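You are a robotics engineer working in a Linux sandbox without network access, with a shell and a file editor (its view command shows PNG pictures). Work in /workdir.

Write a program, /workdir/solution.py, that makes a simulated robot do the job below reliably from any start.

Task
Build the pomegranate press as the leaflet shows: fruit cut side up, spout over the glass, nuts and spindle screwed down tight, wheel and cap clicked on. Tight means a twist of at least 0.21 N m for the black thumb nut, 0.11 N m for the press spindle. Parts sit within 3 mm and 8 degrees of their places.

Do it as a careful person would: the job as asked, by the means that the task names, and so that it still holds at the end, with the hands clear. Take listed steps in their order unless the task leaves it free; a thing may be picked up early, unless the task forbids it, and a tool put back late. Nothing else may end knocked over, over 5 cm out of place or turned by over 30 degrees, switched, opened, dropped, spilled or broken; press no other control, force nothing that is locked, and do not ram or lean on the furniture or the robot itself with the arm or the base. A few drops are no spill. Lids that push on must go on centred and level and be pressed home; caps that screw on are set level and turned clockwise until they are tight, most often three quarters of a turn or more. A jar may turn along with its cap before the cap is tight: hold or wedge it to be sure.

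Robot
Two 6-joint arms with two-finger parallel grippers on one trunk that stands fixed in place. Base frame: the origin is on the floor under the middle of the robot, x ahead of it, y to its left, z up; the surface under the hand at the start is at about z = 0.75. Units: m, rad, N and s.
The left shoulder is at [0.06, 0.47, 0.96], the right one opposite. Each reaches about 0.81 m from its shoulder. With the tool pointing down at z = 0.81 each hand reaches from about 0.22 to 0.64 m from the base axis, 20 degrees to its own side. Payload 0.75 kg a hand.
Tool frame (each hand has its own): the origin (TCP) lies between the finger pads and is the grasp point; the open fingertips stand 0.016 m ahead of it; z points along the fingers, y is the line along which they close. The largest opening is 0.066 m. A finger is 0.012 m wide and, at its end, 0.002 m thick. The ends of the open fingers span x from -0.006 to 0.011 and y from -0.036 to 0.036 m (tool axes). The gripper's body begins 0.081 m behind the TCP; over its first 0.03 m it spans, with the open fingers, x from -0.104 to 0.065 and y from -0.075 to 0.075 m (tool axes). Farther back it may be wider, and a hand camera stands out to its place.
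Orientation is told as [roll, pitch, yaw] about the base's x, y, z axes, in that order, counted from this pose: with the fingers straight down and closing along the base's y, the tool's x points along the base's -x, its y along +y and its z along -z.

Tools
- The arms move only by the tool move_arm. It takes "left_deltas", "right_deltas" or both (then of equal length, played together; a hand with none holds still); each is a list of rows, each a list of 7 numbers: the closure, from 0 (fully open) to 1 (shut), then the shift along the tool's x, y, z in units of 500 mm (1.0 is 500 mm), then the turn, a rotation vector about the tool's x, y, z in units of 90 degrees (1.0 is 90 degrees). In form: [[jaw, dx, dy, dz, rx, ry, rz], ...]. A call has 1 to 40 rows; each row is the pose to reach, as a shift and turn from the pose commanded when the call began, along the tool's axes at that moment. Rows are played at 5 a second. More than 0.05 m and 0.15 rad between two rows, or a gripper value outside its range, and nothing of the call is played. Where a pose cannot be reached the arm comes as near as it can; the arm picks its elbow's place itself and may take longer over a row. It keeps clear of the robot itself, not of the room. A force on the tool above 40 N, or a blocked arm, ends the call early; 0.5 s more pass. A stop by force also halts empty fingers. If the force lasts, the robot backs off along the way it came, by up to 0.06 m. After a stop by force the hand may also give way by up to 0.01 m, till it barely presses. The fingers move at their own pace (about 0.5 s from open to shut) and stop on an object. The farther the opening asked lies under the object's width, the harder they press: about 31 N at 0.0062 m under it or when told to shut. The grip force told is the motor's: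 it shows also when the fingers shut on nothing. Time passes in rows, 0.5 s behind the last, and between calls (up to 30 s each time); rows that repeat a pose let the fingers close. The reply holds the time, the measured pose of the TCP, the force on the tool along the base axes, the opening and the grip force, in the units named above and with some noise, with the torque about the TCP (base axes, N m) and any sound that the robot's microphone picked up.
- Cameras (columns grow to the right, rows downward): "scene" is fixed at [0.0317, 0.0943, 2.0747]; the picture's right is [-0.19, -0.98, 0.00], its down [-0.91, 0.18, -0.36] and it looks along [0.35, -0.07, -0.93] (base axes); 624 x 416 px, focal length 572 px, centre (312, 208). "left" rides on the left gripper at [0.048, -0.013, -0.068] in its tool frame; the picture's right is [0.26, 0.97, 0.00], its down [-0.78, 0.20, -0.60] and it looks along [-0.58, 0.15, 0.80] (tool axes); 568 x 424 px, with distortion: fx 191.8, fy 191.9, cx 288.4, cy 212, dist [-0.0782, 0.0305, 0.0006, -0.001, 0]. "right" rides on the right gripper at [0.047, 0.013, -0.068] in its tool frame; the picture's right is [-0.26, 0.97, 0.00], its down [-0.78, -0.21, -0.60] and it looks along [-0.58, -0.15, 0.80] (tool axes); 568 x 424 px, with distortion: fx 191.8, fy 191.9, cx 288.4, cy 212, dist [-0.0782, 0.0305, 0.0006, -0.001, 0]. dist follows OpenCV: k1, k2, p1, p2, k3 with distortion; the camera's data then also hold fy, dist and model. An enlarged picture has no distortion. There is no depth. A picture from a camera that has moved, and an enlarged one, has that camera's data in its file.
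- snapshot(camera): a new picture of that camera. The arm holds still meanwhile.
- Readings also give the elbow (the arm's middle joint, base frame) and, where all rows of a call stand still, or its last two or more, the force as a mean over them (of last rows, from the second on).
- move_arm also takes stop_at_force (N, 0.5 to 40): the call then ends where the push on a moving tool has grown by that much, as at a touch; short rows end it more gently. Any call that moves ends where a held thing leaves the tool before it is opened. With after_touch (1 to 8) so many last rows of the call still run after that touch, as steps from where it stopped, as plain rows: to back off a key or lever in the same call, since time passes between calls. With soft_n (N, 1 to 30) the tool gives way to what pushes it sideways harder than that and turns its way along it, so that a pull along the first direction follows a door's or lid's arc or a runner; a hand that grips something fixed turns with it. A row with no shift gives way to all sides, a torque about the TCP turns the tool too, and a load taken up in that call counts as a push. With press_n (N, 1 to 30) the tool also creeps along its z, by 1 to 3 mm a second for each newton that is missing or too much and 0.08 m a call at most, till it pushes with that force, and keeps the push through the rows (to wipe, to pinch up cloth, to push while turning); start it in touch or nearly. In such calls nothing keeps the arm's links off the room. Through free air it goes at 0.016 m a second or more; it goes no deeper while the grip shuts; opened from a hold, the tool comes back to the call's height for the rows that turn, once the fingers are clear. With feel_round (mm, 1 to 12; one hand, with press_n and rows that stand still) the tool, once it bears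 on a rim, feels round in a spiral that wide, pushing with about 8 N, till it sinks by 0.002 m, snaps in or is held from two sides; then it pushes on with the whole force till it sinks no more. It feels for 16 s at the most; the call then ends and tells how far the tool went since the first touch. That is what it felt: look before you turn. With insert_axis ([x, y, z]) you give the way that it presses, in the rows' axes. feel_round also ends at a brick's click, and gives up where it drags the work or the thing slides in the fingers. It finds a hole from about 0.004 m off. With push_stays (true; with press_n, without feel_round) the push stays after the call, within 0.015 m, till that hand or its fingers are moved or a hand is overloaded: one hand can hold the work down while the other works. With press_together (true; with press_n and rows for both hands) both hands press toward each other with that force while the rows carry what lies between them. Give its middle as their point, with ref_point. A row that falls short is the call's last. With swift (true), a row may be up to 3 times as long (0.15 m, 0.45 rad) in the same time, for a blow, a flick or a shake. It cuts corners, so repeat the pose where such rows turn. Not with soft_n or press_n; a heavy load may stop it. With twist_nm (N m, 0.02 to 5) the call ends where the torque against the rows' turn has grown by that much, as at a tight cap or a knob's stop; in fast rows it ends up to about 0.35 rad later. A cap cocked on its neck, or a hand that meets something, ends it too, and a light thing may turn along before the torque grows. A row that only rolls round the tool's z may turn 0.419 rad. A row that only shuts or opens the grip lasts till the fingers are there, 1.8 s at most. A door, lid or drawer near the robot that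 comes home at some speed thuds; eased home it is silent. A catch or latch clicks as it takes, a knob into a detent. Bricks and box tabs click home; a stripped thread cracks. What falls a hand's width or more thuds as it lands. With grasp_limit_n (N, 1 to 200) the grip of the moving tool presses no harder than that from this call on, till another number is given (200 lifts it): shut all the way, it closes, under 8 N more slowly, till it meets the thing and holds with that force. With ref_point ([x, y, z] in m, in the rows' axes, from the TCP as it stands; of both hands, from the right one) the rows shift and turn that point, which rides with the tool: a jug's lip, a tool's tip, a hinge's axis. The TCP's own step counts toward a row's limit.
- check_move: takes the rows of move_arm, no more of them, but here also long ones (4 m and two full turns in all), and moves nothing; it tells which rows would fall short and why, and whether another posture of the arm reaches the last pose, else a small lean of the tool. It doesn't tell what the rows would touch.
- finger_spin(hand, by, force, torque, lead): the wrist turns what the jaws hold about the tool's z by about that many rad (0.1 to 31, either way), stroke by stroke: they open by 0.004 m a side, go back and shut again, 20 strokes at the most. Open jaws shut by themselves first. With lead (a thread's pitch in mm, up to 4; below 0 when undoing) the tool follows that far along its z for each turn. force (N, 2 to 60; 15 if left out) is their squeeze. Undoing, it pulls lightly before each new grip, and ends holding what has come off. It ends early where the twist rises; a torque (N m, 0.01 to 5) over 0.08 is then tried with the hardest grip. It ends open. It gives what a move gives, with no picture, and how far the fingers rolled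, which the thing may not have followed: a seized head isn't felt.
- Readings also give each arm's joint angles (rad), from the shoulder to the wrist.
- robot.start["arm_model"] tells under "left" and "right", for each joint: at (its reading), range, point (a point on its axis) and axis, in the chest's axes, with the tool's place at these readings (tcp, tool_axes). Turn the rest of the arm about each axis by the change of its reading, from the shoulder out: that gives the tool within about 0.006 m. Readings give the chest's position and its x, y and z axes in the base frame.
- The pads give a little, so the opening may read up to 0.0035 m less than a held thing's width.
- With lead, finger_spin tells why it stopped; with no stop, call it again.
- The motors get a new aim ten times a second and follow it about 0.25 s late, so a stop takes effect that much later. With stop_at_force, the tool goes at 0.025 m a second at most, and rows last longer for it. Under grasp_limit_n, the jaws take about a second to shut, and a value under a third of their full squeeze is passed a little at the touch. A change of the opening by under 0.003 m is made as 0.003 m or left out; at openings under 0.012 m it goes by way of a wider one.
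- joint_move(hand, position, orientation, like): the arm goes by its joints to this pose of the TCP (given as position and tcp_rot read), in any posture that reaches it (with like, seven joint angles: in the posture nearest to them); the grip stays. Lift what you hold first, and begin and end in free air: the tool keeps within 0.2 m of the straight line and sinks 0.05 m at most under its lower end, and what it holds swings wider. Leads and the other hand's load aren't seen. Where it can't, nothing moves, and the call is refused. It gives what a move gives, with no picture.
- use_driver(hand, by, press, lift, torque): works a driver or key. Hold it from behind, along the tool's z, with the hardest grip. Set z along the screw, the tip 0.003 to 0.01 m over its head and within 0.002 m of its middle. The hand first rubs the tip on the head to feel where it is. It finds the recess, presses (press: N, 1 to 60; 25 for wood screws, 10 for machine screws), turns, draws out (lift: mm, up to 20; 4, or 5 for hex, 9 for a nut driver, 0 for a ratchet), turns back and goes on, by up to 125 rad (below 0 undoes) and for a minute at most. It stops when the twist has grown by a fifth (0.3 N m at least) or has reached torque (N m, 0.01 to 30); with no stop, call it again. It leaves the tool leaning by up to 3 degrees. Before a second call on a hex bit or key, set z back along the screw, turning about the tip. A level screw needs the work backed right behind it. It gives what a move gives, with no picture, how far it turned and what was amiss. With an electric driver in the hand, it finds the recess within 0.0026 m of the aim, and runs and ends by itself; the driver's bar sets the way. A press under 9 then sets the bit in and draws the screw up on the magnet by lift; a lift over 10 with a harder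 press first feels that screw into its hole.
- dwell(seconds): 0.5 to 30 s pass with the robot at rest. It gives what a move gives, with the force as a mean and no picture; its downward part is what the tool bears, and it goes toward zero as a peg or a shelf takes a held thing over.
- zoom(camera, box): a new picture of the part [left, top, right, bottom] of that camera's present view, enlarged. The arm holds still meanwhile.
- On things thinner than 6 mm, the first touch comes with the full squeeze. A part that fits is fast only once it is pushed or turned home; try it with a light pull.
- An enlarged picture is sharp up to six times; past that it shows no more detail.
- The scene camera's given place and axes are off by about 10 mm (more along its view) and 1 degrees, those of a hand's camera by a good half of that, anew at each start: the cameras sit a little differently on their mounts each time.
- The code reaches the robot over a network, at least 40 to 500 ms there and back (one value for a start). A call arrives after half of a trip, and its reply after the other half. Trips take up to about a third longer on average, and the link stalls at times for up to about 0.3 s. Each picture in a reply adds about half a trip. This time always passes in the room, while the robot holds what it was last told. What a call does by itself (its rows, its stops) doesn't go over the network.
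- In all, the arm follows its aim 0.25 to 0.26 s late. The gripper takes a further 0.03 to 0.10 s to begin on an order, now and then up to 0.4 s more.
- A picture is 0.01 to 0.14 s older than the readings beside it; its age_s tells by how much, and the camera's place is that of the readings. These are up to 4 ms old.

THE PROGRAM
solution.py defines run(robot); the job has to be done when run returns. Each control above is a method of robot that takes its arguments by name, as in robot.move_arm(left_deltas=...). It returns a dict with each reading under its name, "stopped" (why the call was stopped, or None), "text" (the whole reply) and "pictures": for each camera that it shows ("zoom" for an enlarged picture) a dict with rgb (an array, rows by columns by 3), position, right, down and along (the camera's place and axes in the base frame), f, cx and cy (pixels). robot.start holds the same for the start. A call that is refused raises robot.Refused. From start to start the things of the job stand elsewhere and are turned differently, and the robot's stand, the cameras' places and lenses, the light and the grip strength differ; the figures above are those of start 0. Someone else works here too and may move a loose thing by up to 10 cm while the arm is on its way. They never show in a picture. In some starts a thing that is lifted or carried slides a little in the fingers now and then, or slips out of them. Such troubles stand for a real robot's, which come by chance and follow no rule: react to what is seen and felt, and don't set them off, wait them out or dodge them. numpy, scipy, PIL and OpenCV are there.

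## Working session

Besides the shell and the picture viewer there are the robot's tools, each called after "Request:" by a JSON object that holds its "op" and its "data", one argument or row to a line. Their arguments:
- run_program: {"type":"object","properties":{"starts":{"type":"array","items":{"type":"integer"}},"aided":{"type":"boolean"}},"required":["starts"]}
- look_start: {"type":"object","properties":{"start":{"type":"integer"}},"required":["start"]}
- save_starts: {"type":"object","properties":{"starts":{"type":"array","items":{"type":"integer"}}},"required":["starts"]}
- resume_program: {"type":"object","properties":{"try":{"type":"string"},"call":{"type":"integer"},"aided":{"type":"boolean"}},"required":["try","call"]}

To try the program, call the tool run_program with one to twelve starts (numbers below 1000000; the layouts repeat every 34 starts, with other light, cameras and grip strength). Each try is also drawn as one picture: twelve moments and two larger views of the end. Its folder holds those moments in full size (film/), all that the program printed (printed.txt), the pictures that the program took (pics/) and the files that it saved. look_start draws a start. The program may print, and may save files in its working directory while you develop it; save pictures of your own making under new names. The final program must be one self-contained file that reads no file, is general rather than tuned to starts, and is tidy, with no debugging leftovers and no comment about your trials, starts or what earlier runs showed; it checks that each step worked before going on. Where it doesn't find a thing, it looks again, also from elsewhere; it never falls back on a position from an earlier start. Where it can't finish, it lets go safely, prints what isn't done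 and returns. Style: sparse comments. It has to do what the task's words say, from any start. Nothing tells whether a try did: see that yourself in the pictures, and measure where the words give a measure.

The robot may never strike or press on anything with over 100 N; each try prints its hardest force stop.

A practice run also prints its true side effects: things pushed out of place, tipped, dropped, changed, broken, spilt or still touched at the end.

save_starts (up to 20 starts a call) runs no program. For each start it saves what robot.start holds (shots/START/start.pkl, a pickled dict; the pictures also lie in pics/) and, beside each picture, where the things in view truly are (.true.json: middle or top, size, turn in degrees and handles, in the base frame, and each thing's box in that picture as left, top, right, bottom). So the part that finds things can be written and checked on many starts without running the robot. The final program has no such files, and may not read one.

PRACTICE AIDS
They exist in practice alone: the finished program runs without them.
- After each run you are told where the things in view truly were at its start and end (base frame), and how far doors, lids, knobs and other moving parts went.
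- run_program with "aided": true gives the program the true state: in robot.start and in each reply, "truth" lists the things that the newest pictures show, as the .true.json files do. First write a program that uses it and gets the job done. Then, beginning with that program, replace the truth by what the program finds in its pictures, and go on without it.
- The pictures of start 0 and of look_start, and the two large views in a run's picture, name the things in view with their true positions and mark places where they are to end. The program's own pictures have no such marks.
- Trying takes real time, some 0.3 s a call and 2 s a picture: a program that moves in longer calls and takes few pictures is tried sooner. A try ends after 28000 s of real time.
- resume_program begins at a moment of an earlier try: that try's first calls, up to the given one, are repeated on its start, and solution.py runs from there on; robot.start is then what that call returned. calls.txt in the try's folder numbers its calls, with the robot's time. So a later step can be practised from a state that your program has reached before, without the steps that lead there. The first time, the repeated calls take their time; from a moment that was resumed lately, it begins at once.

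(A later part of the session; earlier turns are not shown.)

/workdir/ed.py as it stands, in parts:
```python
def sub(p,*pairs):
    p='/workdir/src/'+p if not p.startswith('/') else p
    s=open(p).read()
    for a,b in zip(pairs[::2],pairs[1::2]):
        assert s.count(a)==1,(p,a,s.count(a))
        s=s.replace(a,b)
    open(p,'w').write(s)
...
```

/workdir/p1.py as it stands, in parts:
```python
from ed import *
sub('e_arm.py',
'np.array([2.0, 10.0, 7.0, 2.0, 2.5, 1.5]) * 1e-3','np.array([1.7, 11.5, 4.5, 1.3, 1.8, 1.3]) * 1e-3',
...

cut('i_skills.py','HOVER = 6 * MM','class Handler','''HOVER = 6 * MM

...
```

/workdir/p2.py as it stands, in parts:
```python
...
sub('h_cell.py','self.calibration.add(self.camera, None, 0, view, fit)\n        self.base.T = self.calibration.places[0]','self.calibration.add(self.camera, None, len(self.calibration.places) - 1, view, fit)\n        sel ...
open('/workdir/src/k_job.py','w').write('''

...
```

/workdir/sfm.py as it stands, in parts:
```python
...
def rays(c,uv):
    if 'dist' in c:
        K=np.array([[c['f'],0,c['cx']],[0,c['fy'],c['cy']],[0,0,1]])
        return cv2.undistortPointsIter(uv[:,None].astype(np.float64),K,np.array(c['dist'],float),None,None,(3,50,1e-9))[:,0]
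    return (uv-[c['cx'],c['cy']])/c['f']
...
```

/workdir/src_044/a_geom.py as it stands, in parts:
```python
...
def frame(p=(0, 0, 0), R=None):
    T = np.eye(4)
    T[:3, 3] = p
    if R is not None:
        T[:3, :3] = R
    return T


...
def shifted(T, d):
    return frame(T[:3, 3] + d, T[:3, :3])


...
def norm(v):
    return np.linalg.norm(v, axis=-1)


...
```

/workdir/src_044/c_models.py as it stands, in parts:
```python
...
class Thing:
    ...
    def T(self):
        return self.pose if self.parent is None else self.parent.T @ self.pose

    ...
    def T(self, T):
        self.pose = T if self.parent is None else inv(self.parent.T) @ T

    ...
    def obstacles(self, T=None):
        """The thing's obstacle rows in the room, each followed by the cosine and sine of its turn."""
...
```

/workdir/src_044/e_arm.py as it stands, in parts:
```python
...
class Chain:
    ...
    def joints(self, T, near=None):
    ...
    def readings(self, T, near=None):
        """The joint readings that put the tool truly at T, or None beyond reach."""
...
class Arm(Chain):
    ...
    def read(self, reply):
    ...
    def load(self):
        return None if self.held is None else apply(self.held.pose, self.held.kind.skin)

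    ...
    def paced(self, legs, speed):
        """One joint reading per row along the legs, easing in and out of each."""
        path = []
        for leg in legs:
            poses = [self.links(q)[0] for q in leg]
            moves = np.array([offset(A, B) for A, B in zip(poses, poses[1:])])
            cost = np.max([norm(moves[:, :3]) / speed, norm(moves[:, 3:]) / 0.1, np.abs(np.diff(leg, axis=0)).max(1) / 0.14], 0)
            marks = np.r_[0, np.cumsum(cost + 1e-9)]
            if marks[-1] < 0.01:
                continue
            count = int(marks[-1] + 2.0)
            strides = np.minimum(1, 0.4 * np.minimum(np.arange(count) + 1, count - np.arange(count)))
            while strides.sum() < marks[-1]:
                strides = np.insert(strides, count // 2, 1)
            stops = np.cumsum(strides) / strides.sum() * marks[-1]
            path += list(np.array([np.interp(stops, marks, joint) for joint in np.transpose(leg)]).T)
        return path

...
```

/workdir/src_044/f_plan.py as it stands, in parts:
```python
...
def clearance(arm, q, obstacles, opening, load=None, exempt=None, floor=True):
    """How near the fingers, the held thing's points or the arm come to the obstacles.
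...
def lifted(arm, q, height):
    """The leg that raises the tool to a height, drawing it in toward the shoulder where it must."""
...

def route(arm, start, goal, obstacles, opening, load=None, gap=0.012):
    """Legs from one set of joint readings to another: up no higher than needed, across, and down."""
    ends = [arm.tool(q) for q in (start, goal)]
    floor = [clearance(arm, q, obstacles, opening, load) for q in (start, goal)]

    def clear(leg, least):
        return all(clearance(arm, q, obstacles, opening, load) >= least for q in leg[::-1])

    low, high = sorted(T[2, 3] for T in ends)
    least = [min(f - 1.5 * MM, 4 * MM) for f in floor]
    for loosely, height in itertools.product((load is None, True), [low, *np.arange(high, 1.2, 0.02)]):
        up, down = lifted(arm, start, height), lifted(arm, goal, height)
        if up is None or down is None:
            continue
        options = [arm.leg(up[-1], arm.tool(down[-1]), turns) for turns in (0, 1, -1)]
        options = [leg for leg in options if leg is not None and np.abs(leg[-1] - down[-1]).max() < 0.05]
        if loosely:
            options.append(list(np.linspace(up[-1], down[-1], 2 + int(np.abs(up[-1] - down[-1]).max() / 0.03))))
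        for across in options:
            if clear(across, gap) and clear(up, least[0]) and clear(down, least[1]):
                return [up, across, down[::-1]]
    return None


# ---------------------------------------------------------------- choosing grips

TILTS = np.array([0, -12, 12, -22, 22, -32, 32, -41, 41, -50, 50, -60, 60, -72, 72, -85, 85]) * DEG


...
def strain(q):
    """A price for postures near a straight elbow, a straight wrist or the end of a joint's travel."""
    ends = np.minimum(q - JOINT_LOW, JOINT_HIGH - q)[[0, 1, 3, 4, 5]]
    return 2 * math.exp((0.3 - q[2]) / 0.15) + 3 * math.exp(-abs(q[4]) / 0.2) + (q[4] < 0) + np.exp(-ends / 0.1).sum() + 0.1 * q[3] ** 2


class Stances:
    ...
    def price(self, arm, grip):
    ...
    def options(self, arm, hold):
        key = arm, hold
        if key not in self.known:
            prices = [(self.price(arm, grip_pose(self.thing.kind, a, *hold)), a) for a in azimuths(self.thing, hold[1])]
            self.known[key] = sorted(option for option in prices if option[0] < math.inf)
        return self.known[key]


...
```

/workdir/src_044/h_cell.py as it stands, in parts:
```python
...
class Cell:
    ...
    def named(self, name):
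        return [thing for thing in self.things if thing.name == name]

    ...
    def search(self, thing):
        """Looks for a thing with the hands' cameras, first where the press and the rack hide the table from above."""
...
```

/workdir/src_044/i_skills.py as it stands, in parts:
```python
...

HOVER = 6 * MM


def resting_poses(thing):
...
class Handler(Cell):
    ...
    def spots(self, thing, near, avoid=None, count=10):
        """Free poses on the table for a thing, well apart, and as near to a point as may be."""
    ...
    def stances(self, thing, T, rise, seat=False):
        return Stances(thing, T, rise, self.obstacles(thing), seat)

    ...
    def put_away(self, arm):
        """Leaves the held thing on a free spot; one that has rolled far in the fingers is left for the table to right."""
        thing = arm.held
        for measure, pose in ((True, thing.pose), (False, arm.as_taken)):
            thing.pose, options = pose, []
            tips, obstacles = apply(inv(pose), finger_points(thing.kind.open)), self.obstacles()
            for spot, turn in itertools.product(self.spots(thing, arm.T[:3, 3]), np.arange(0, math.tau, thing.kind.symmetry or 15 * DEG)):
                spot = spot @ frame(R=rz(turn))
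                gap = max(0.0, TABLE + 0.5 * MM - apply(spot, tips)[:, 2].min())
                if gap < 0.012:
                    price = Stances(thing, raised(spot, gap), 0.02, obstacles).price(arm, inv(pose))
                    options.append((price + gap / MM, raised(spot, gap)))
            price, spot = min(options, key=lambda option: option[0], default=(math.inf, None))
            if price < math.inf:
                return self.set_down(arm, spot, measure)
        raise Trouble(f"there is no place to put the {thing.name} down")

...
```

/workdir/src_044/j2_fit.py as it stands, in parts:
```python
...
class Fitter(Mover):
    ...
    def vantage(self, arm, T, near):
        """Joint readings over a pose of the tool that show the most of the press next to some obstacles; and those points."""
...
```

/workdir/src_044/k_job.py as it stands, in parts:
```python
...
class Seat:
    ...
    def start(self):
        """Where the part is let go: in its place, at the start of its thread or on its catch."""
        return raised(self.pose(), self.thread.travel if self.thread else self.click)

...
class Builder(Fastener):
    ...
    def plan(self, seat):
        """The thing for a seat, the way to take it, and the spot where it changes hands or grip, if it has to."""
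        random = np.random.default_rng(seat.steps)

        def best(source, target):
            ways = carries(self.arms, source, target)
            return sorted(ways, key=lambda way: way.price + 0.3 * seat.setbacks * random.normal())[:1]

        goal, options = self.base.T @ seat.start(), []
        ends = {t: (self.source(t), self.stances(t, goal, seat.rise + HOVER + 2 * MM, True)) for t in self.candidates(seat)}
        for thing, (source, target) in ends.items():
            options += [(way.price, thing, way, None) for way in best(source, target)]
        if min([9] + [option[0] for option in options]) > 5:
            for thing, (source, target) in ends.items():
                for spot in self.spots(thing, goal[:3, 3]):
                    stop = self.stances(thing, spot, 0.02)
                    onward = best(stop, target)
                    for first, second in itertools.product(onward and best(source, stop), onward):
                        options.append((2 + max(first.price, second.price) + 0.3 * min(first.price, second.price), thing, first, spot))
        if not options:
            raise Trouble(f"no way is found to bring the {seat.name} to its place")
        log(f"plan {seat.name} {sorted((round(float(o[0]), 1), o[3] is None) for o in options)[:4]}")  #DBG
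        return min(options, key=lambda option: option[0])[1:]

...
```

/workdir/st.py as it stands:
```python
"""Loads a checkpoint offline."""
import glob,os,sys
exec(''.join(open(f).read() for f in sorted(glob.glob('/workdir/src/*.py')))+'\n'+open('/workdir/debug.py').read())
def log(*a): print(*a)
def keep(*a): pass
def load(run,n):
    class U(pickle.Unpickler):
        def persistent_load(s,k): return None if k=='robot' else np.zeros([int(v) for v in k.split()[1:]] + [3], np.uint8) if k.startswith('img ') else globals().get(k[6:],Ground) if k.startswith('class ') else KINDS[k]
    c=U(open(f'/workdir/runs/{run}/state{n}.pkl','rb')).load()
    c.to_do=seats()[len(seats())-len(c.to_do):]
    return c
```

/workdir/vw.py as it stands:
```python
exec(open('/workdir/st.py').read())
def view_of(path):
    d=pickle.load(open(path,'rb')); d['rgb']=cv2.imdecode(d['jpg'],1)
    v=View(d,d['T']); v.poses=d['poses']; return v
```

```bash
cd /workdir && export OMP_NUM_THREADS=1 OPENBLAS_NUM_THREADS=1 && grep -A1 "TROUBLE no free" runs/044_start38/log.txt && cat > t.py <<'E'
exec(open('/workdir/vw.py').read())
np.set_printoptions(precision=3,suppress=True)
import re
for run,az in (('044_start38',0),('044_start19',0)):
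    n=int(re.search(r'no free way.*\n=== checkpoint (\d+)',open(f'runs/{run}/log.txt').read()).group(1))
    c=load(run,n); arm=c.arms[1]; t=arm.held; seat=c.to_do[0]; seat.guides=[c.named(k)[0] for k in seat.over]
    tg=c.stances(t,c.base.T@seat.start(),seat.rise+HOVER+2*MM,True)
    pr=sorted((tg.price(arm,frame(R=rz(a))@inv(t.pose)),a) for a in np.arange(24)*math.tau/24)[:2]
    for p,turn in pr:
        if p==math.inf: continue
        tool=lambda h: shifted(c.base.T @ seat.start() @ frame(R=rz(turn)), UP * h) @ inv(t.pose)
        q,_=c.vantage(arm,tool(seat.rise+HOVER),t.obstacles(tool(seat.rise)@t.pose))
        ob=c.obstacles(); L=arm.load()
        print(run,p,arm.q,q,arm.tool(q)[:3,3],[clearance(arm,x,ob,arm.opening,L) for x in (arm.q,q)], route(arm,arm.q,q,ob,arm.opening,L,0.01) is not None)
        for h in np.arange(arm.tool(q)[2,3],1.2,0.04):
            up,down=lifted(arm,arm.q,h),lifted(arm,q,h)
            m=lambda leg: None if leg is None else round(min(clearance(arm,x,ob,arm.opening,L) for x in leg),4)
            print('  ',round(h,2),m(up),m(down),m(np.linspace(up[-1],down[-1],60)) if up and down else '')
        print([ (round(h,2),lifted(arm,arm.q,h) and lifted(arm,arm.q,h)[-1]) for h in np.arange(.8,1,.03)])
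E
python t.py 2>&1 | sed 's/np.float64//g' | cut -c1-700
```

```text
TROUBLE no free way for the right arm
=== checkpoint 883 cpu 133 next spindle
  vantage 0.79 [-0.    21.999 15.002]
044_start38 1.1984432150485804 [ 0.355  0.339  2.562 -0.016 -0.537 -0.069] [0.764 0.54  1.132 0.661 1.292 1.621] [ 0.373 -0.018  1.006] [(0.010861880862800044), (0.021578691203085948)] False
   1.01 None 0.0216 
   1.05 None 0.0216 
   1.09 None 0.0216 
   1.13 None 0.0216 
   1.17 None 0.0216 
[((0.8), array([ 0.355,  0.267,  2.567, -0.011, -0.47 , -0.075])), ((0.83), array([ 0.355,  0.136,  2.566,  0.008, -0.337, -0.094])), ((0.86), array([ 0.355,  0.013,  2.55 ,  0.059, -0.2  , -0.147])), ((0.89), array([ 0.355, -0.126,  2.555,  0.609, -0.071, -0.698])), ((0.92), None), ((0.95), None), ((0.98), None)]
  vantage 0.75 [ 21.999 -22.001  15.002]
044_start38 1.2040821516538125 [ 0.355  0.339  2.562 -0.016 -0.537 -0.069] [ 1.194  0.511  1.18  -0.772  1.358 -1.635] [ 0.383 -0.051  1.006] [(0.010861880862800044), (0.024616026038425314)] False
   1.01 None 0.0246 
   1.05 None 0.0246 
   1.09 None 0.0246 
   1.13 None 0.0246 
   1.17 None 0.0246 
[((0.8), array([ 0.355,  0.267,  2.567, -0.011, -0.47 , -0.075])), ((0.83), array([ 0.355,  0.136,  2.566,  0.008, -0.337, -0.094])), ((0.86), array([ 0.355,  0.013,  2.55 ,  0.059, -0.2  , -0.147])), ((0.89), array([ 0.355, -0.126,  2.555,  0.609, -0.071, -0.698])), ((0.92), None), ((0.95), None), ((0.98), None)]
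  vantage 0.78 [22.    -0.    14.999]
044_start19 1.5501023473649127 [ 0.692  1.023  0.925  0.618  0.922 -0.698] [ 1.206  0.63   1.048 -0.797  1.168 -1.749] [0.393 0.035 1.007] [(0.00963870161599878), (0.02162174462924649)] False
   1.01 0.0037 0.0216 0.0142
   1.05 0.0015 0.0216 0.0424
   1.09 -0.0017 0.0216 0.0777
   1.13 -0.0056 0.0216 0.1188
   1.17 None 0.0216 
[((0.8), array([ 0.692,  0.995,  0.925,  0.608,  0.946, -0.68 ])), ((0.83), array([ 0.692,  0.949,  0.912,  0.587,  0.996, -0.644])), ((0.86), array([ 0.692,  0.91 ,  0.885,  0.567,  1.054, -0.605])), ((0.89), array([ 0.692,  0.881,  0.839,  0.549,  1.12 , -0.565])), ((0.92), array([ 0.692,  0.862,  0.773,  0.532,  1.194, -0.522])), ((0.95), array([ 0.692,  0.86 ,  0.679,  0.517,  1.282, -0.476])), ((0.98), array([ 0.692,  0.883,  0.533,  0.504,  1.391, -0.422]))]
  vantage 0.84 [-0. 22. 15.]
044_start19 1.5653795581056154 [ 0.692  1.023  0.925  0.618  0.922 -0.698] [0.771 0.654 1.005 0.909 1.172 1.817] [0.384 0.049 1.007] [(0.00963870161599878), (0.021538442509394875)] False
   1.01 0.0037 0.0215 0.0213
   1.05 0.0015 0.0215 0.0599
   1.09 -0.0017 0.0215 0.0972
   1.13 -0.0056 0.0215 0.1375
   1.17 None 0.0215 
[((0.8), array([ 0.692,  0.995,  0.925,  0.608,  0.946, -0.68 ])), ((0.83), array([ 0.692,  0.949,  0.912,  0.587,  0.996, -0.644])), ((0.86), array([ 0.692,  0.91 ,  0.885,  0.567,  1.054, -0.605])), ((0.89), array([ 0.692,  0.881,  0.839,  0.549,  1.12 , -0.565])), ((0.92), array([ 0.692,  0.862,  0.773,  0.532,  1.194, -0.522])), ((0.95), array([ 0.692,  0.86 ,  0.679,  0.517,  1.282, -0.476])), ((0.98), array([ 0.692,  0.883,  0.533,  0.504,  1.391, -0.422]))]
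```

```bash
cd /workdir && cat > t.py <<'E'
from ed import *
sub('e_arm.py','''            cost = np.max([norm(moves[:, :3]) / speed, norm(moves[:, 3:]) / 0.1, np.abs(np.diff(leg, axis=0)).max(1) / 0.14], 0)
''','''            swings = np.abs(np.diff(leg, axis=0)) / 0.14
            # With the elbow nearly straight, its friction reads as a large force on the tool.
            swings[:, 1:3] *= np.maximum(1.3 / (np.array(leg)[1:, 2:3] - 0.15), 1)
            cost = np.max([norm(moves[:, :3]) / speed, norm(moves[:, 3:]) / 0.1, swings.max(1)], 0)
''')
sub('f_plan.py','''def route(arm, start''','''def joint_line(a, b):
    return list(np.linspace(a, b, 2 + int(np.abs(a - b).max() / 0.03)))


def exits(arm, q, clear):
    """Ways out from a posture: some way straight up, and then by the joints."""
    random, found = np.random.default_rng(0), []
    for rise in random.uniform(0, 0.16, 90):
        up = lifted(arm, q, arm.tool(q)[2, 3] + rise)
        if up is not None and clear(up):
            on = joint_line(up[-1], up[-1] + random.uniform() * random.normal((0, -0.5, 0, 0, 0, 0), 0.3))
            if strain(on[-1]) < strain(q) + 1 and arm.readings(arm.tool(on[-1]), on[-1]) is not None and clear(on):
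                found.append([up, on])
    return found


def route(arm, start''',
'''            options.append(list(np.linspace(up[-1], down[-1], 2 + int(np.abs(up[-1] - down[-1]).max() / 0.03))))
''','''            options.append(joint_line(up[-1], down[-1]))
''',
'''                return [up, across, down[::-1]]
    return None
''','''                return [up, across, down[::-1]]
    ways = [[way for way in exits(arm, q, functools.partial(clear, least=room)) if clear(way[1][-1:], gap + 0.01)]
            for q, room in zip((start, goal), least)]
    for (up, out), (down, into) in sorted(itertools.product(*ways), key=lambda pair: norm(pair[0][1][-1] - pair[1][1][-1])):
        if clear(joint_line(out[-1], into[-1]), gap):
            return [up, out, joint_line(out[-1], into[-1]), into[::-1], down[::-1]]
    return None
''')
sub('k_job.py','''        if min([9] + [option[0] for option in options]) > 5:
            for thing, (source, target) in ends.items():
                for spot in self.spots(thing, goal[:3, 3]):
                    stop = self.stances(thing, spot, 0.02)
                    onward = best(stop, target)
                    for first, second in itertools.product(onward and best(source, stop), onward):
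                        options.append((2 + max(first.price, second.price) + 0.3 * min(first.price, second.price), thing, first, spot))
''','''        for thing, (source, target) in ends.items():
            for near, enough in ((MIDDLE, 4.5), (thing.T[:2, 3], 7), (goal[:2, 3], 9)):
                for spot in self.spots(thing, near) if all(option[0] > enough for option in options) else ():
                    stop = self.stances(thing, spot, 0.02)
                    for way in best(source, stop):
                        onward = min([20 + 20 * norm(spot[:2, 3] - MIDDLE)] + [other.price for other in best(stop, target)])
                        options.append((1.3 + max(way.price, onward) + 0.3 * min(way.price, onward), thing, way, spot))
''')
sub('i_skills.py','''HOVER = 6 * MM
''','''HOVER = 6 * MM
MIDDLE = np.array([0.4, 0.0])
''','''        for measure, pose in ((True, thing.pose), (False, arm.as_taken)):
''','''        places = arm.T[:2, 3], MIDDLE - (0, 0.15 * arm.sign), MIDDLE - (0, 0.35 * arm.sign)
        for (measure, pose), near in itertools.product(((True, thing.pose), (False, arm.as_taken)), places):
''','self.spots(thing, arm.T[:3, 3]), np.arange','self.spots(thing, near), np.arange')
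E
python t.py; sed -n '/^def match_metal/,/^def /p' src/*.py | head -60; sed -n '/^class Kind/,/^KINDS/p' src/c_models.py
```

```text
def match_metal(sights, kind, centre, sigma, rounds=9):
    """Lays a turned metal thing's silhouette on images of steeliness. Its place is: grip point, yaw and slope."""
    inner, outer = [], []
    for *_, radius, _, low, high in kind.room:
        for z in np.arange(low + MM, high, 2 * MM):
            inner += [(z, u * (radius - 2 * MM)) for u in np.linspace(-1, 1, int(radius / MM / 2.5) + 1)]
            outer += [(z, side * (radius + 1.5 * MM)) for side in (-1, 1)]
        outer += [(z, side * (radius - 4 * MM)) for z in (low - 2.5 * MM, high + 2.5 * MM) for side in (-1, 1)] * 2
    along, across = np.array(inner + outer).T - [[kind.at], [0]]
    weights = np.r_[np.full(len(inner), 0.5 / len(inner)), np.full(len(outer), -0.5 / len(outer))]
    random, mean, cover = np.random.default_rng(0), np.array(centre, float), np.diag(np.square(sigma))
    for _ in range(rounds):
        trials = random.multivariate_normal(mean, cover, 1500)
        yaw, slope = trials[:, 3:].T
        axis = np.c_[np.cos(yaw) * np.cos(slope), np.sin(yaw) * np.cos(slope), np.sin(slope)]
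        scores = 0
        for view, image in sights:
            side = unit(np.cross(axis, trials[:, :3] - view.eye))
            pixels = view.pixels(trials[:, None, :3] + along[:, None] * axis[:, None] + across[:, None] * side[:, None])
            scores = scores + cv2.remap(image, np.float32(pixels), None, cv2.INTER_LINEAR) @ weights / len(sights)
        best = np.argsort(0.004 * np.square((trials - centre) / sigma).sum(1) - scores)[:40]
        if np.ptp(trials[best, 3]) > 2:
            best = best[abs(wrap(trials[best, 3] - trials[best[0], 3])) < 0.6]
            trials[best, 3] = trials[best[0], 3] + wrap(trials[best, 3] - trials[best[0], 3])
        mean = trials[best].mean(0)
        scatter = trials[best] - mean
        cover = 1.5 * scatter.T @ scatter / len(best) + 0.05 * cover
    return Fit(lying(mean[:3], *mean[3:], kind), float(scores[best[0]]))


# ---------------------------------------------------------------- arms

TOOL_LENGTH = 0.1997
UPPER_ARM, FOREARM = np.array([0.06, 0.0, 0.3]), 0.3
JOINT_LOW = np.array([-3.0, -1.78, 0.1, -3.0, -1.8, -3.0])
JOINT_HIGH = np.array([3.0, 1.2, 3.05, 3.0, 2.16, 3.0])
DEAD_BAND = np.array([2.5, 5.2, 5.4, 1.8, 2.6, 1.5]) * 1e-3
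FULL_OPENING = 0.066
DOWN = np.diag([-1.0, 1.0, -1.0])


def camera_pose(picture):
class Kind:
    """What a thing looks like, the room it takes and where it is gripped; lengths in mm.

    It is gripped `width` wide at the height `at`, on its axis or, by a wall, `aside` from it.
    `symmetry` is the turn after which it looks the same, 0 for a round thing; `marks` show how it is turned.
    """

    def __init__(self, shape, room, width=0, at=0, aside=0, spare=9, force=200, symmetry=0, marks=()):
        self.shape, self.room, self.force, self.symmetry = shape, np.array(room), force, symmetry
        self.marks = np.reshape(marks, (-1, 3)) * MM
        self.width, self.at, self.aside = width * MM, at * MM, aside * MM
        self.open, self.ajar = min(width + 2 * spare, 66) * MM, min(width + (5 if width > 50 else 9), 66) * MM
        self.top = self.room[:, 7].max()
        self.radius = (norm(np.abs(self.room[:, :2]) + self.room[:, 2:4]) + self.room[:, 4]).max()
        ring = np.array([heading(a) for a in np.arange(12) * math.tau / 12])[:, :2]
        self.skins = []
        for x, y, hx, hy, r, _, low, high in self.room:
            plan = [(u, v) for u in np.linspace(-hx, hx, 2 + int(hx * 150)) for v in np.linspace(-hy, hy, 2 + int(hy * 150))]
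            levels = np.linspace(low, high, 2 + int((high - low) * 60))
            self.skins.append(np.array([(x + u, y + v, z) for z in levels for u, v in (ring * r if r else plan)]))
        self.skin = np.vstack(self.skins)


def turned(profile, clear=False, **options):
    return Shape(Lathe(profile, **options), clear=clear)


KINDS = {
```

```bash
cd /workdir && grep -c "left the tool" runs/*/log.txt | grep -v ":0"; grep -H "TROUBLE.*left the fingers" runs/*/log.txt; ls runs | tr '\n' ' '; du -sh runs; cat debug.py
```

```text
runs/013_start0/log.txt:3
runs/031_start1/log.txt:2
runs/031_start12/log.txt:2
runs/031_start3/log.txt:2
runs/031_start5/log.txt:2
runs/035_start1/log.txt:2
runs/035_start10/log.txt:2
runs/035_start3/log.txt:2
runs/035_start6/log.txt:4
runs/035_start8/log.txt:2
runs/035_start9/log.txt:2
runs/036_start3/log.txt:3
runs/043_start1/log.txt:2
runs/043_start10/log.txt:1
runs/043_start13/log.txt:1
runs/043_start14/log.txt:2
runs/043_start17/log.txt:2
runs/043_start19/log.txt:2
runs/044_start19/log.txt:2
runs/044_start40/log.txt:2
runs/044_start49/log.txt:2
runs/043_start10/log.txt:TROUBLE the fruit has left the fingers
runs/043_start13/log.txt:TROUBLE the column has left the fingers
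runs/043_start17/log.txt:TROUBLE the glass has left the fingers
runs/043_start17/log.txt:TROUBLE the pan has left the fingers
002_start0 003_start0 004_start0 005_start0 005_start14 005_start7 006_start7 007_start14 008_start0 008_start14 008_start7 009_start0 009_start7 010_start0 011_start0 012_start1 012_start10 012_start12 012_start13 012_start15 012_start16 012_start17 012_start19 012_start3 012_start5 012_start6 012_start7 013_start0 014_start0 015_start0 016_start0 017_start0 018_start0 019_start0 020_start0 021_start0 022_start0 023_start0 024_start0 025_start0 026_start0 027_start0 028_start0 029_start0 030_start0 031_start1 031_start10 031_start11 031_start12 031_start2 031_start3 031_start4 031_start5 031_start6 031_start7 031_start8 031_start9 032_start4 033_start4 034_start4 035_start0 035_start1 035_start10 035_start11 035_start12 035_start13 035_start3 035_start4 035_start6 035_start7 035_start8 035_start9 036_start0 036_start3 036_start7 037_start0 038_start0 038_start3 038_start7 039_start0 043_start1 043_start10 043_start13 043_start14 043_start15 043_start16 043_start17 043_start18 043_start19 043_start2 043_start3 043_start5 044_start13 044_start17 044_start19 044_start2 044_start35 044_start38 044_start40 044_start41 044_start42 044_start49 044_start50 044_start52 045_start50 2.0G	runs
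import pickle, time, os, sys, traceback
np.set_printoptions(precision=1, suppress=True, linewidth=200)
_LOG = []
def log(*a):
    with open('log.txt', 'a') as f: print(*a, file=f)
def mmdeg(d): return np.round(np.array(d) / np.repeat([MM, DEG], 3)[:len(d)], 1)
_N = [0]; _TRUE = {}; _LAST = ['']
def keep(view, items, tag):
    img = view.rgb.copy()
    for (shape, T), col in zip(items, itertools.cycle([(0, 255, 0), (0, 255, 255), (255, 0, 255), (255, 255, 0)])):
        p, _ = outline(view, shape, T, (), 5)
        for u in np.round(view.pixels(apply(T, p))).astype(int): img[u[1], u[0]] = col
    os.makedirs('k', exist_ok=True); _N[0] += 1
    cv2.imwrite(f'k/{_N[0]:03d}_{tag}.jpg', img[::-1, ::-1, ::-1], [cv2.IMWRITE_JPEG_QUALITY, 88])
    pickle.dump(dict(jpg=cv2.imencode('.jpg', view.rgb, [cv2.IMWRITE_JPEG_QUALITY, 93, cv2.IMWRITE_JPEG_SAMPLING_FACTOR, cv2.IMWRITE_JPEG_SAMPLING_FACTOR_444])[1], f=view.f, cx=view.centre[0] + .5, cy=view.centre[1] + .5, T=view.T, poses=[T for _, T in items]), open(f'k/{_N[0]:03d}_{tag}.pkl', 'wb'))
    log(f'  [k {_N[0]}]')
def said(reply):
    return ' | '.join(l for l in reply['text'].split('\n') if 'out of reach' in l or l and not l.startswith(('left', 'right', 'chest', 'time', 'truth', 'The picture')))[:300]
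class Counted:
    def __init__(s, robot, n=0): s.r, s.n, s.start, s.Refused, s.truth = robot, n, robot.start, robot.Refused, None
    def __getattr__(s, k):
        f = getattr(s.r, k)
        def call(**a):
            s.n += 1
            r = f(**a); s.truth = r.get('truth') or s.truth
            if r.get('truth'):
                T = r['truth']; T = T['things'] if isinstance(T, dict) else T
                _TRUE.update({x['name']: x for x in T})
            return r
        return call
class _P(pickle.Pickler):
    def persistent_id(s, o):
        if isinstance(o, Counted): return 'robot'
        if isinstance(o, np.ndarray) and o.dtype == np.uint8 and o.ndim == 3: return 'img %d %d' % o.shape[:2]
        if isinstance(o, Kind): return [k for k in KINDS if KINDS[k] is o][0]
        if isinstance(o, type) and o.__name__ in globals() and globals()[o.__name__] is o and o.__module__ == Thing.__module__: return 'class ' + o.__name__
def checkpoint(cell):
    log(f'=== checkpoint {cell.robot.n} cpu {time.process_time():.0f} next {cell.to_do[0].name if cell.to_do else None}')
    trace(cell)
    g = cell.ground and cell.ground.maps
    if cell.ground: cell.ground.maps = g.astype(np.float16)
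    with open(f'state{cell.robot.n}.pkl', 'wb') as f: _P(f).dump(cell)
    if cell.ground: cell.ground.maps = g
def restore(path, robot):
    class U(pickle.Unpickler):
        def persistent_load(s, k): return robot if k == 'robot' else np.zeros([int(v) for v in k.split()[1:]] + [3], np.uint8) if k.startswith('img ') else None if k == 'none' else globals().get(k[6:], Ground) if k.startswith('class ') else KINDS[k]
    return U(open(path, 'rb')).load()
def begin(robot):
    if robot.start['time_s'] > 1:
        def when(run_, n): return float(open(f'/workdir/runs/{run_}/calls.txt').read().split('\n' + n + ' ')[1].split()[0])
        run_, n = min((l.split() for l in open('/workdir/resume.txt') if l.strip()), key=lambda l: abs(when(*l) - robot.start['time_s']))
        c = restore(f'/workdir/runs/{run_}/state{n}.pkl', Counted(robot, int(n)))
        old, all_ = c.to_do, seats()
        c.done, c.to_do = all_[:len(all_) - len(old)], all_[len(all_) - len(old):]
        for t in c.things:
            if t.seat is not None:
                was, t.seat = t.seat, [x for x in all_ if x.name == t.seat.name and norm(x.at - t.seat.at) < 0.01][0]
                if getattr(was, 'part', getattr(was, 'started', None)) is t: t.seat.part = t
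        for a in c.arms: a.__dict__.setdefault('clicked', False)
        if c.to_do[0].name == 'cap': c.named('wheel')[0].pose[2, 3] = 0.198
        return c
    return Builder(Counted(robot))
def show(c, tag, *watch):
    T = c.robot.truth or []
    T = T['things'] if isinstance(T, dict) else T
    log(tag, [(x['name'][-8:], x['centre'], x.get('yaw'), x.get('tilt')) for x in T if any(k in x['name'] for k in watch)])
def truly(c, thing):
    try: return _truly(c, thing)
    except Exception as e: return 'TRUE? ' + repr(e)
def _truly(c, thing):
    T = c.robot.truth or []
    T = T['things'] if isinstance(T, dict) else T
    key = {'plate': 'press plate', 'pan': 'juice pan', 'fruit': 'pomegranate half'}.get(thing.name, thing.name)
    b = [x for x in T if 'press base' in x['name']]; m = [x for x in T if key in x['name']]
    if not b or not m: return ''
    x = min(m, key=lambda x: norm(np.array(x['centre']) - thing.T[:3, 3]))
    B = frame(b[0]['centre'], rz(b[0]['yaw'] * DEG)) @ frame((0, 0.0285, -0.096))
    p = apply(inv(B), np.array(x['centre']) + (rz(x['yaw'] * DEG) @ (0, 0.017, 0) if thing.name == 'pan' else 0)) * 1e3
    return f"TRUE {p[:2]} foot {x['foot_top_z'][0] * 1e3 - 750:.0f} tilt {x['tilt']} yaw {(x['yaw'] - b[0]['yaw'] + 180) % 360 - 180}"
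def probe(c, arm, tag):
    if not c.robot.truth: return
    c.robot.zoom(camera=arm.side, box=[70, 50, 498, 374])
    t = arm.held; P = inv(c.base.T) @ t.T
    log(f"  probe {tag} {t.name} thought {apply(P, (0, 0, t.kind.top / 2))[:2] * 1e3} foot {P[2, 3] * 1e3:.1f} {truly(c, t)} F {arm.force}")
def trace(c):
    b = [x for n, x in _TRUE.items() if 'press base' in n]
    if not b: return
    B = frame(b[0]['centre'], rz(b[0]['yaw'] * DEG)) @ frame((0, 0.0285, -0.096)); out = []
    for n, x in _TRUE.items():
        for key in ('glass', 'strainer', 'juice pan', 'disc', 'pomegranate half', 'basket', 'press plate', 'crossbar'):
            if key in n and 'yaw' in x:
                p = apply(inv(B), np.array(x['centre']) + (rz(x['yaw'] * DEG) @ (0, 0.017, 0) if 'pan' in key else 0))[:2] * 1e3 - (0, RING_Y * (key in ('glass', 'strainer')))
                if norm(p) < 15: out.append(f"{key.split()[-1][:2]} {p[0]:.0f},{p[1]:.0f}" + (f" y{(x['yaw'] - b[0]['yaw'] + 180) % 360 - 180:.0f}" if 'pan' in key else '') + (f" t{x['tilt']}" if x['tilt'] > 1 else ''))
    log('TRACE', ' | '.join(sorted(out)))
```

```bash
cd /workdir && cat src/g_survey.py
```

```text
# ---------------------------------------------------------------- finding the things from above

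AREA = np.array([(x, y, z) for x in (0.22, 0.85) for y in (-0.5, 0.64) for z in (TABLE, TABLE + 0.06)])


def overview(robot, camera, points=AREA, detail=0.9 * MM):
    """One large picture of the scene camera, pieced together from enlarged ones."""
    lens = camera.lens
    size, centre = np.array(lens["rgb"].shape[1::-1]), np.array([lens["cx"], lens["cy"]])
    local = apply(inv(camera.camera(None)[0]), points)
    pixels = np.clip(local[:, :2] / local[:, 2:] * lens["f"] + centre, 0, size)
    tile = size // np.clip(round(local[:, 2].mean() / lens["f"] / detail), 2, 6)
    low = np.minimum(pixels.min(0).astype(int), size - tile)
    high = np.maximum(pixels.max(0).astype(int), low + tile)
    scale = size[0] / tile[0]
    whole = np.zeros((*((high - low) * scale).astype(int)[::-1], 3), np.uint8)
    steps = [np.linspace(a, b - t, math.ceil((b - a) / t)).astype(int) for a, b, t in zip(low, high, tile)]
    for corner in itertools.product(*steps):
        part = robot.zoom(camera="scene", box=[int(v) for v in (*corner, *(corner + tile))])["pictures"]["zoom"]
        gain = scale * lens["f"] / part["f"]
        shift = (centre - low) * scale - 0.5 - gain * (np.array([part["cx"], part["cy"]]) - 0.5)
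        cv2.warpAffine(np.ascontiguousarray(part["rgb"][..., :3]), np.c_[np.eye(2) * gain, shift], whole.shape[1::-1],
                       whole, borderMode=cv2.BORDER_TRANSPARENT)
    cx, cy = (centre - low) * scale
    return View({"rgb": whole, "f": lens["f"] * scale, "cx": cx, "cy": cy}, camera.camera(None)[0])


class TopView:
    """A picture laid flat on the table, a millimetre to the pixel; rows run along x, columns along y."""

    def __init__(self, view):
        self.view, self.origin = view, AREA.min(0) - (0.03, 0.03, 0)
        self.size = ((np.ptp(AREA, axis=0)[1::-1] + 0.09) / MM).astype(int)
        lens = np.array([[view.f, 0, view.centre[0]], [0, view.f, view.centre[1]], [0, 0, 1]])
        self.H = np.linalg.inv(lens @ inv(view.T)[:3] @ np.c_[[0, MM, 0, 0], [MM, 0, 0, 0], [*self.origin, 1]])
        self.rgb = self.flatten(view.smooth)
        shown = cv2.warpPerspective(np.ones(view.size[::-1], np.uint8), self.H, self.size) > 0
        r, g, b = np.moveaxis(np.log(self.rgb + 4), 2, 0)
        middle = shown & (g > np.percentile(g[shown], 80) - 0.8)
        middle[:100] = middle[450:] = False
        warmth, blush = (v - np.median(v[middle]) for v in (r - b, r - g))
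        wood = shown & (abs(warmth) < 0.22) & (abs(blush) < 0.12) & (g > np.median(g[middle]) - 0.8)
        light = cv2.blur(g * wood, (121, 121)) / np.maximum(cv2.blur(wood * np.float32(1), (121, 121)), 1e-3)
        grey = warmth < -0.35
        self.colours = {"wood": wood, "grey": grey, "red": 2 * blush - warmth > 0.4, "any": shown,
                        "black": grey & (g < light - 0.15), "white": grey & (g > light + 0.2),
                        "steel": grey & (g > light - 0.7), "clear": (abs(warmth + 0.28) < 0.14) & (abs(blush + 0.14) < 0.08),
                        "brass": (warmth > 0.1) & (blush < 0.1), "seeds": cv2.dilate(np.uint8(blush > 0.25), np.ones((7, 7))) > 0}
        self.edges, self.glare = oriented_edges(self.rgb), self.rgb[..., 0] > 235
        contours = cv2.findContours(cv2.morphologyEx(np.uint8(wood), cv2.MORPH_OPEN, np.ones((9, 9))),
                                    cv2.RETR_EXTERNAL, cv2.CHAIN_APPROX_SIMPLE)[0]
        table = cv2.fillConvexPoly(np.zeros(wood.shape, np.uint8), cv2.convexHull(max(contours, key=cv2.contourArea)), 1)
        self.inland = cv2.distanceTransform(np.pad(table, 1), cv2.DIST_L2, 5)[1:-1, 1:-1] * MM
        self.leaflet = self.pale_sheet()
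        self.field = (self.inland > 0) & (cv2.dilate(np.uint8(self.leaflet), np.ones((9, 41))) == 0)
        self.field[int((0.76 - self.origin[0]) / MM):] = False

    def pale_sheet(self):
        """The cells of the leaflet, the one large pale thing at the back of the table."""
        pale = np.uint8(self.colours["grey"] & ~self.colours["black"] & (self.inland > 0))
        pale = cv2.morphologyEx(cv2.morphologyEx(pale, cv2.MORPH_CLOSE, np.ones((5, 5))), cv2.MORPH_OPEN, np.ones((5, 15)))
        pale[:int((0.6 - self.origin[0]) / MM)] = 0
        contours = cv2.findContours(pale, cv2.RETR_EXTERNAL, cv2.CHAIN_APPROX_SIMPLE)[0]
        sheet = np.zeros_like(pale)
        for contour in contours:
            if cv2.contourArea(contour) > 2e4 and cv2.boundingRect(contour)[2] > 300:
                cv2.fillPoly(sheet, [contour], 1)
        sheet = cv2.morphologyEx(cv2.morphologyEx(sheet, cv2.MORPH_CLOSE, np.ones((3, 91))), cv2.MORPH_OPEN, np.ones((3, 101)))
        return cv2.dilate(sheet, np.ones((7, 15))) > 0

    def flatten(self, image):
        return cv2.warpPerspective(image, self.H, self.size, borderMode=cv2.BORDER_REPLICATE)

    def point(self, cell, height=0.0):
        """The point at this height over the table that is seen at a cell."""
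        ground = self.origin + np.r_[cell, 0] * MM
        return ground + (self.view.eye - ground) * height / (self.view.eye[2] - TABLE)

    def cells(self, points):
        eye = self.view.eye
        ground = eye + (points - eye) * (eye[2] - TABLE) / (eye[2] - points[..., 2:])
        return (ground - self.origin)[..., :2] / MM

    def at_height(self, image, height):
        """Moves what an image shows at this height (mm) to the cells that lie right under it."""
        a, b = (self.cells(self.origin + np.array([k, k, height]) * MM)[::-1] for k in (0, 1))
        return cv2.warpAffine(image, np.c_[np.diag(b - a), a], self.size, flags=cv2.INTER_LINEAR | cv2.WARP_INVERSE_MAP)

    def gain(self, height):
        return 1 / (1 - height * MM / (self.view.eye[2] - TABLE))

    def circles(self, radius, height):
        """For each cell, how well a level circle of this radius and height (mm) stands over it."""
        total = 0
        for k in range(48):
            dx, dy = heading(k * math.tau / 48)[:2] * radius * self.gain(height)
            total = total + np.roll(self.edges[(k + 1) // 2 % 12], (-round(dy), -round(dx)), (0, 1))
        return self.at_height(total / 48, height)

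    def share(self, colour, inner, outer, height):
        """For each cell, the share of a level ring over it that has this colour."""
        n = int(outer * self.gain(height)) + 1
        radius = np.hypot(*np.mgrid[-n:n + 1, -n:n + 1]) / self.gain(height)
        kernel = np.float32((radius >= inner) & (radius <= outer))
        return self.at_height(cv2.filter2D(np.float32(self.colours[colour]), -1, kernel / kernel.sum()), height)

    def likeness(self, name):
        rims, colour, *ring = LOOKS[name]
        return np.mean([self.circles(*rim) for rim in rims], 0) * np.minimum(0.15 + 1.2 * self.share(colour, *ring), 1)

    def peaks(self, image, count):
        image = image * self.field
        found = np.argwhere((image == maximum_filter(image, 15)) & (image > 0.3 * image.max()))
        return [(image[tuple(cell)], self.point(cell)) for cell in found[np.argsort(-image[tuple(found.T)])[:count]]]

    def cover(self, things, margin=3):
        """The cells at which these things are seen."""
        mask = np.zeros(self.size[::-1], np.uint8)
        for thing in things:
            for skin in thing.kind.skins:
                cv2.fillConvexPoly(mask, cv2.convexHull(np.int32(self.cells(apply(thing.T, skin))[:, ::-1])), 1)
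        return cv2.dilate(mask, np.ones((2 * margin + 1,) * 2)) > 0

    def patches(self, mask, gaps=3, specks=5):
        """Middle cell, long and short side, direction and area of each patch of a mask, the largest first."""
        mask = cv2.morphologyEx(mask.astype(np.uint8), cv2.MORPH_CLOSE, np.ones((gaps, gaps)))
        mask = cv2.morphologyEx(mask, cv2.MORPH_OPEN, np.ones((specks, specks)))
        found = []
        for contour in cv2.findContours(mask, cv2.RETR_EXTERNAL, cv2.CHAIN_APPROX_SIMPLE)[0]:
            corners = cv2.boxPoints(cv2.minAreaRect(contour))[:, ::-1]
            short, long = sorted((corners[1] - corners[0], corners[2] - corners[1]), key=norm)
            found.append((corners.mean(0), norm(long) * MM, norm(short) * MM, math.atan2(long[1], long[0]),
                          cv2.contourArea(contour) * MM ** 2))
        return sorted(found, key=lambda patch: -patch[4])

    def fit(self, shape, T, others=(), shift=2.0, turn=0.0):
        doubt = spread([shift, shift, 1.5], [0.1, 0.1, turn + 0.01])
        return refine([(self.view, [(t.kind.shape, t.T) for t in others])], shape, T, doubt, T, (3, 2, 1.5, 1, 1))


class Ground:
    """Tells how far points lie inside the table's edge, and how far from anything but bare table."""

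    def __init__(self, top):
        bare = cv2.morphologyEx(np.uint8(top.colours["wood"] | top.glare), cv2.MORPH_CLOSE, np.ones((5, 5))) | (top.inland < 4 * MM)
        self.origin = top.origin
        self.maps = np.dstack([top.inland, cv2.distanceTransform(bare, cv2.DIST_L2, 5) * MM])[::2, ::2].copy()

    def __call__(self, points):
        cells = np.clip((points - self.origin)[:, :2] / (2 * MM), 0, np.array(self.maps.shape[:2]) - 1).astype(int)
        return self.maps[cells[:, 0], cells[:, 1]].T


# Rims (radius, height) of each round thing; then its colour and the ring (radii, height) that has this colour.
LOOKS = {
    "pan": ([(46, 19.5), (43.2, 19.5)], "steel", 8, 36, 4),
    "basket": ([(34, 49.5), (30.6, 49.5)], "steel", 31, 33.5, 50),
    "disc": ([(29, 8.5)], "white", 7, 27, 9),
    "fruit": ([(28.2, 27)], "seeds", 8, 22, 26),
    "wheel": ([(29.3, 13), (29.3, 5), (4.5, 19)], "black", 8, 26, 13),
    "plate": ([(29, 5), (29, 0), (9, 29.5)], "black", 0, 26, 6),
    "strainer": ([(24.6, 21.5), (16.4, 16)], "steel", 0, 24, 18),
    "nut": ([(16, 15.5), (4.5, 15.5)], "black", 6, 14, 16),
    "cap": ([(10.5, 11.9), (10.4, 0)], "red", 0, 8, 12),
    "glass": ([(19.8, 41.5), (20, 0), (17, 7.3)], "clear", 0, 15, 20),
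    "washer": ([(12, 3.5), (4.6, 3.5)], "brass", 6, 11, 4),
    "column": ([(9.5, 139.5), (4.6, 139.5)], "steel", 5, 9, 140),
    "bush": ([(13, 25.5), (6.6, 25.5)], "red", 15, 30, 14),
}


def find_base(top):
    fits = []
    for cell, long, short, direction, _ in top.patches(top.colours["red"]):
        if 0.12 < short and long < 0.4:
            for yaw in direction + np.arange(4) * math.pi / 2:
                prior = frame(top.point(cell, 0.02) - 0.02 * UP, rz(yaw)) @ frame((0, 0.025, 0))
                doubt = np.c_[spread([12, 12, 0], [0, 0, 5])[:, [0, 1, 5]],
                              np.r_[unit(prior[:3, 3] - top.view.eye) * 0.02, 0, 0, 0], spread(0, 0.7)[:, 3:5]]
                fits.append(locate([(top.view, ())], BASE, prior, doubt))
    best = max(fits, key=lambda fit: fit.merit, default=None)
    return best if best and best.score > 0.3 else None


def find_rack(top):
    """Finds the rack by the washers, the tops of the columns and the holder on it."""
    marks = [(top.circles(12, 21.5), RACK_SEATS["washer"]), (top.circles(13, 33.5) + top.circles(6.8, 34), [HOLDER]),
             ((top.circles(9.5, 149.5) + top.circles(4.5, 149.5)) / 2, RACK_SEATS["column"])]
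    marks = [(cv2.dilate(image, np.ones((2, 2)), anchor=(0, 0))[::2, ::2], seats) for image, seats in marks]
    options = []
    for yaw in np.arange(0, 360, 1.5) * DEG:
        total = sum(np.roll(image, -np.round(rz(yaw)[:2] @ seat / 2).astype(int), (0, 1)) for image, seats in marks for seat in seats)
        options.append((total.max(), frame(top.point(2 * np.array(np.unravel_index(total.argmax(), total.shape))), rz(yaw))))
    fits = [top.fit(LOADED_RACK, T, turn=1.5) for _, T in sorted(options, key=lambda option: -option[0])[:6]]
    return max(fits, key=lambda fit: fit.score)


def turned_to(top, point, colour, marks):
    """The upright pose at a point that lays the most of these marks (mm) on a colour."""
    poses = [frame(point, rz(yaw)) for yaw in np.arange(0, 360, 2) * DEG]
    cells = [np.clip(top.cells(apply(T, np.array(marks) * MM)), 0, top.size[::-1] - 1).astype(int) for T in poses]
    hits = np.array([top.colours[colour][tuple(c.T)].mean() for c in cells])
    hits = sum(np.roll(hits, k) for k in range(-2, 3)) / 5
    return poses[hits.argmax()], hits.max()


def find_standing(top, name, others, count=6):
    """Upright poses at which a thing of this name may stand, with a rating of each."""
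    kind, found = KINDS[name], []
    shown = top.at_height(np.float32(~top.cover([t for t in others if t.name != "rack"], 0)), kind.top / MM / 2)
    for likeness, point in top.peaks(top.likeness("bush" if name == "crossbar" else name) * shown, count):
        T, backing = frame(point), 1.0
        if name == "crossbar":
            T, backing = turned_to(top, point, "red", [(s * x, y, 14) for s in (-1, 1) for x in (25, 40, 55, 84) for y in (-10, 10)])
        elif name == "pan":
            T, _ = turned_to(top, point, "grey", [(x, -y, 10) for y in range(52, 80, 4) for x in (-6, 0, 6)])
        fit = top.fit(kind.shape, T, others, turn=2.0 if kind.symmetry else 0.0)
        found.append((backing * math.sqrt(max(likeness, 0) * fit.score), level(fit.T)))
    return found


def find_lying(top, name, others):
    """The best match of a long metal thing that lies where none of the others is."""
    kind, image = KINDS[name], top.view.steeliness(0.7)
    broad = cv2.erode(np.uint8(top.colours["grey"] & top.field & ~top.cover(others)), np.ones((33, 33)))
    field = np.uint8(top.field & (cv2.dilate(broad, np.ones((65, 65))) == 0))
    image[cv2.warpPerspective(field, top.H, top.view.size, flags=cv2.WARP_INVERSE_MAP) == 0] = -0.5
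    for thing in others:
        for skin in thing.kind.skins if thing.name != "rack" else ():
            cv2.fillConvexPoly(image, cv2.convexHull(np.int32(top.view.pixels(apply(thing.T, skin)))), -0.5)
    flat = top.flatten(np.maximum(image, 0))
    spots = cv2.blur(flat, (15, 15)) - 2 * cv2.blur(flat, (75, 75))
    fits = []
    for _, point in top.peaks(top.at_height(spots, 15), 4):
        for yaw in np.arange(4) * math.pi / 2:
            centre = [*point[:2], TABLE + kind.width / 2 + 2 * MM, yaw, 5 * DEG]
            fits.append(match_metal([(top.view, image)], kind, centre, [9 * MM, 9 * MM, 2 * MM, 0.6, 5 * DEG], 6))
    return max(fits, key=lambda fit: fit.score, default=Fit(frame()))


def survey(top, wanted, known):
    """Finds things like the wanted ones, the plainest first, apart from each other and from the known ones."""
    found, names = [], [thing.name for thing in wanted]
    options = [(rating, name, T) for name in sorted(set(names) & {*LOOKS, "crossbar"}) for rating, T in find_standing(top, name, known)]

    for thing in wanted:
        if thing.T is not None and not lies(thing.T):
            fit = top.fit(thing.kind.shape, thing.T, known, turn=2.0 if thing.kind.symmetry else 0.0)
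            options += [(0.31, thing.name, level(fit.T))] if fit.score > 0.45 else []

    def familiar(name, T):
        return any(t.name == name and t.T is not None and norm(offset(t.T, T)[:2]) < 7 * MM for t in wanted)

    for rating, name, T in sorted(options, key=lambda option: -option[0] - 0.1 * familiar(*option[1:])):
        thing = Thing(name, T)
        others = np.vstack([t.obstacles() for t in known + found])
        free = distances(apply(T, thing.kind.skin * (0.7, 0.7, 0) + (0, 0, 0.008)), others).min() > 0
        if rating > (0.18 if name == "glass" else 0.3) and free and sum(t.name == name for t in found) < names.count(name):
            if not familiar(name, T):  #DBG
                log(f"found {name} {rating:.2f} {T[:2, 3] * 1e3}")  #DBG
            found.append(thing)
    for name in ("spindle", "column"):
        if sum(t.name == name for t in found) < names.count(name):
            fit = find_lying(top, name, known + found)
            if not familiar(name, fit.T):  #DBG
                log(f"found lying {name} {fit.score:.2f} {fit.T[:3, 3] * 1e3} tilt {tilt_of(fit.T) / DEG:.0f}")  #DBG
            found += [Thing(name, fit.T)] if fit.score > 0.33 else []
    return found


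def find_clutter(top, things):
    """Obstacles for the leaflet, which leans back, and for whatever else is on the table."""
    rows = []
    if top.leaflet.any():
        x, y = top.origin[:2, None] + np.array(np.nonzero(top.leaflet)) * MM
        foot = y[x < x.min() + 0.04]
        rows += [[x.min() + 0.155 + 0.2 * h, (foot.min() + foot.max()) / 2, 0.15, np.ptp(foot) / 2, 0, 0, 0, TABLE + h + 0.1, 1, 0]
                 for h in (0, 0.1, 0.2)]
    plain = top.colours["wood"] | top.glare | top.cover(things, 6)
    plain |= cv2.dilate(np.uint8(top.leaflet), np.ones((21, 61))) > 0
    strange = np.uint8(top.colours["any"] & (top.inland > 6 * MM) & ~plain)
    strange = cv2.morphologyEx(cv2.morphologyEx(strange, cv2.MORPH_CLOSE, np.ones((7, 7))), cv2.MORPH_OPEN, np.ones((11, 11)))
    for row in range(0, int((0.8 - top.origin[0]) / MM), 50):
        for y, x, width, length, _ in cv2.connectedComponentsWithStats(strange[row:row + 50])[2][1:]:
            middle = top.point((row + x + length / 2, y + width / 2))
            rows.append([*middle[:2], length * MM / 2, width * MM / 2, 0, 0, 0, TABLE + min(0.05, width * MM + 0.01), 1, 0])
    return np.array(rows).reshape(-1, 10)
```

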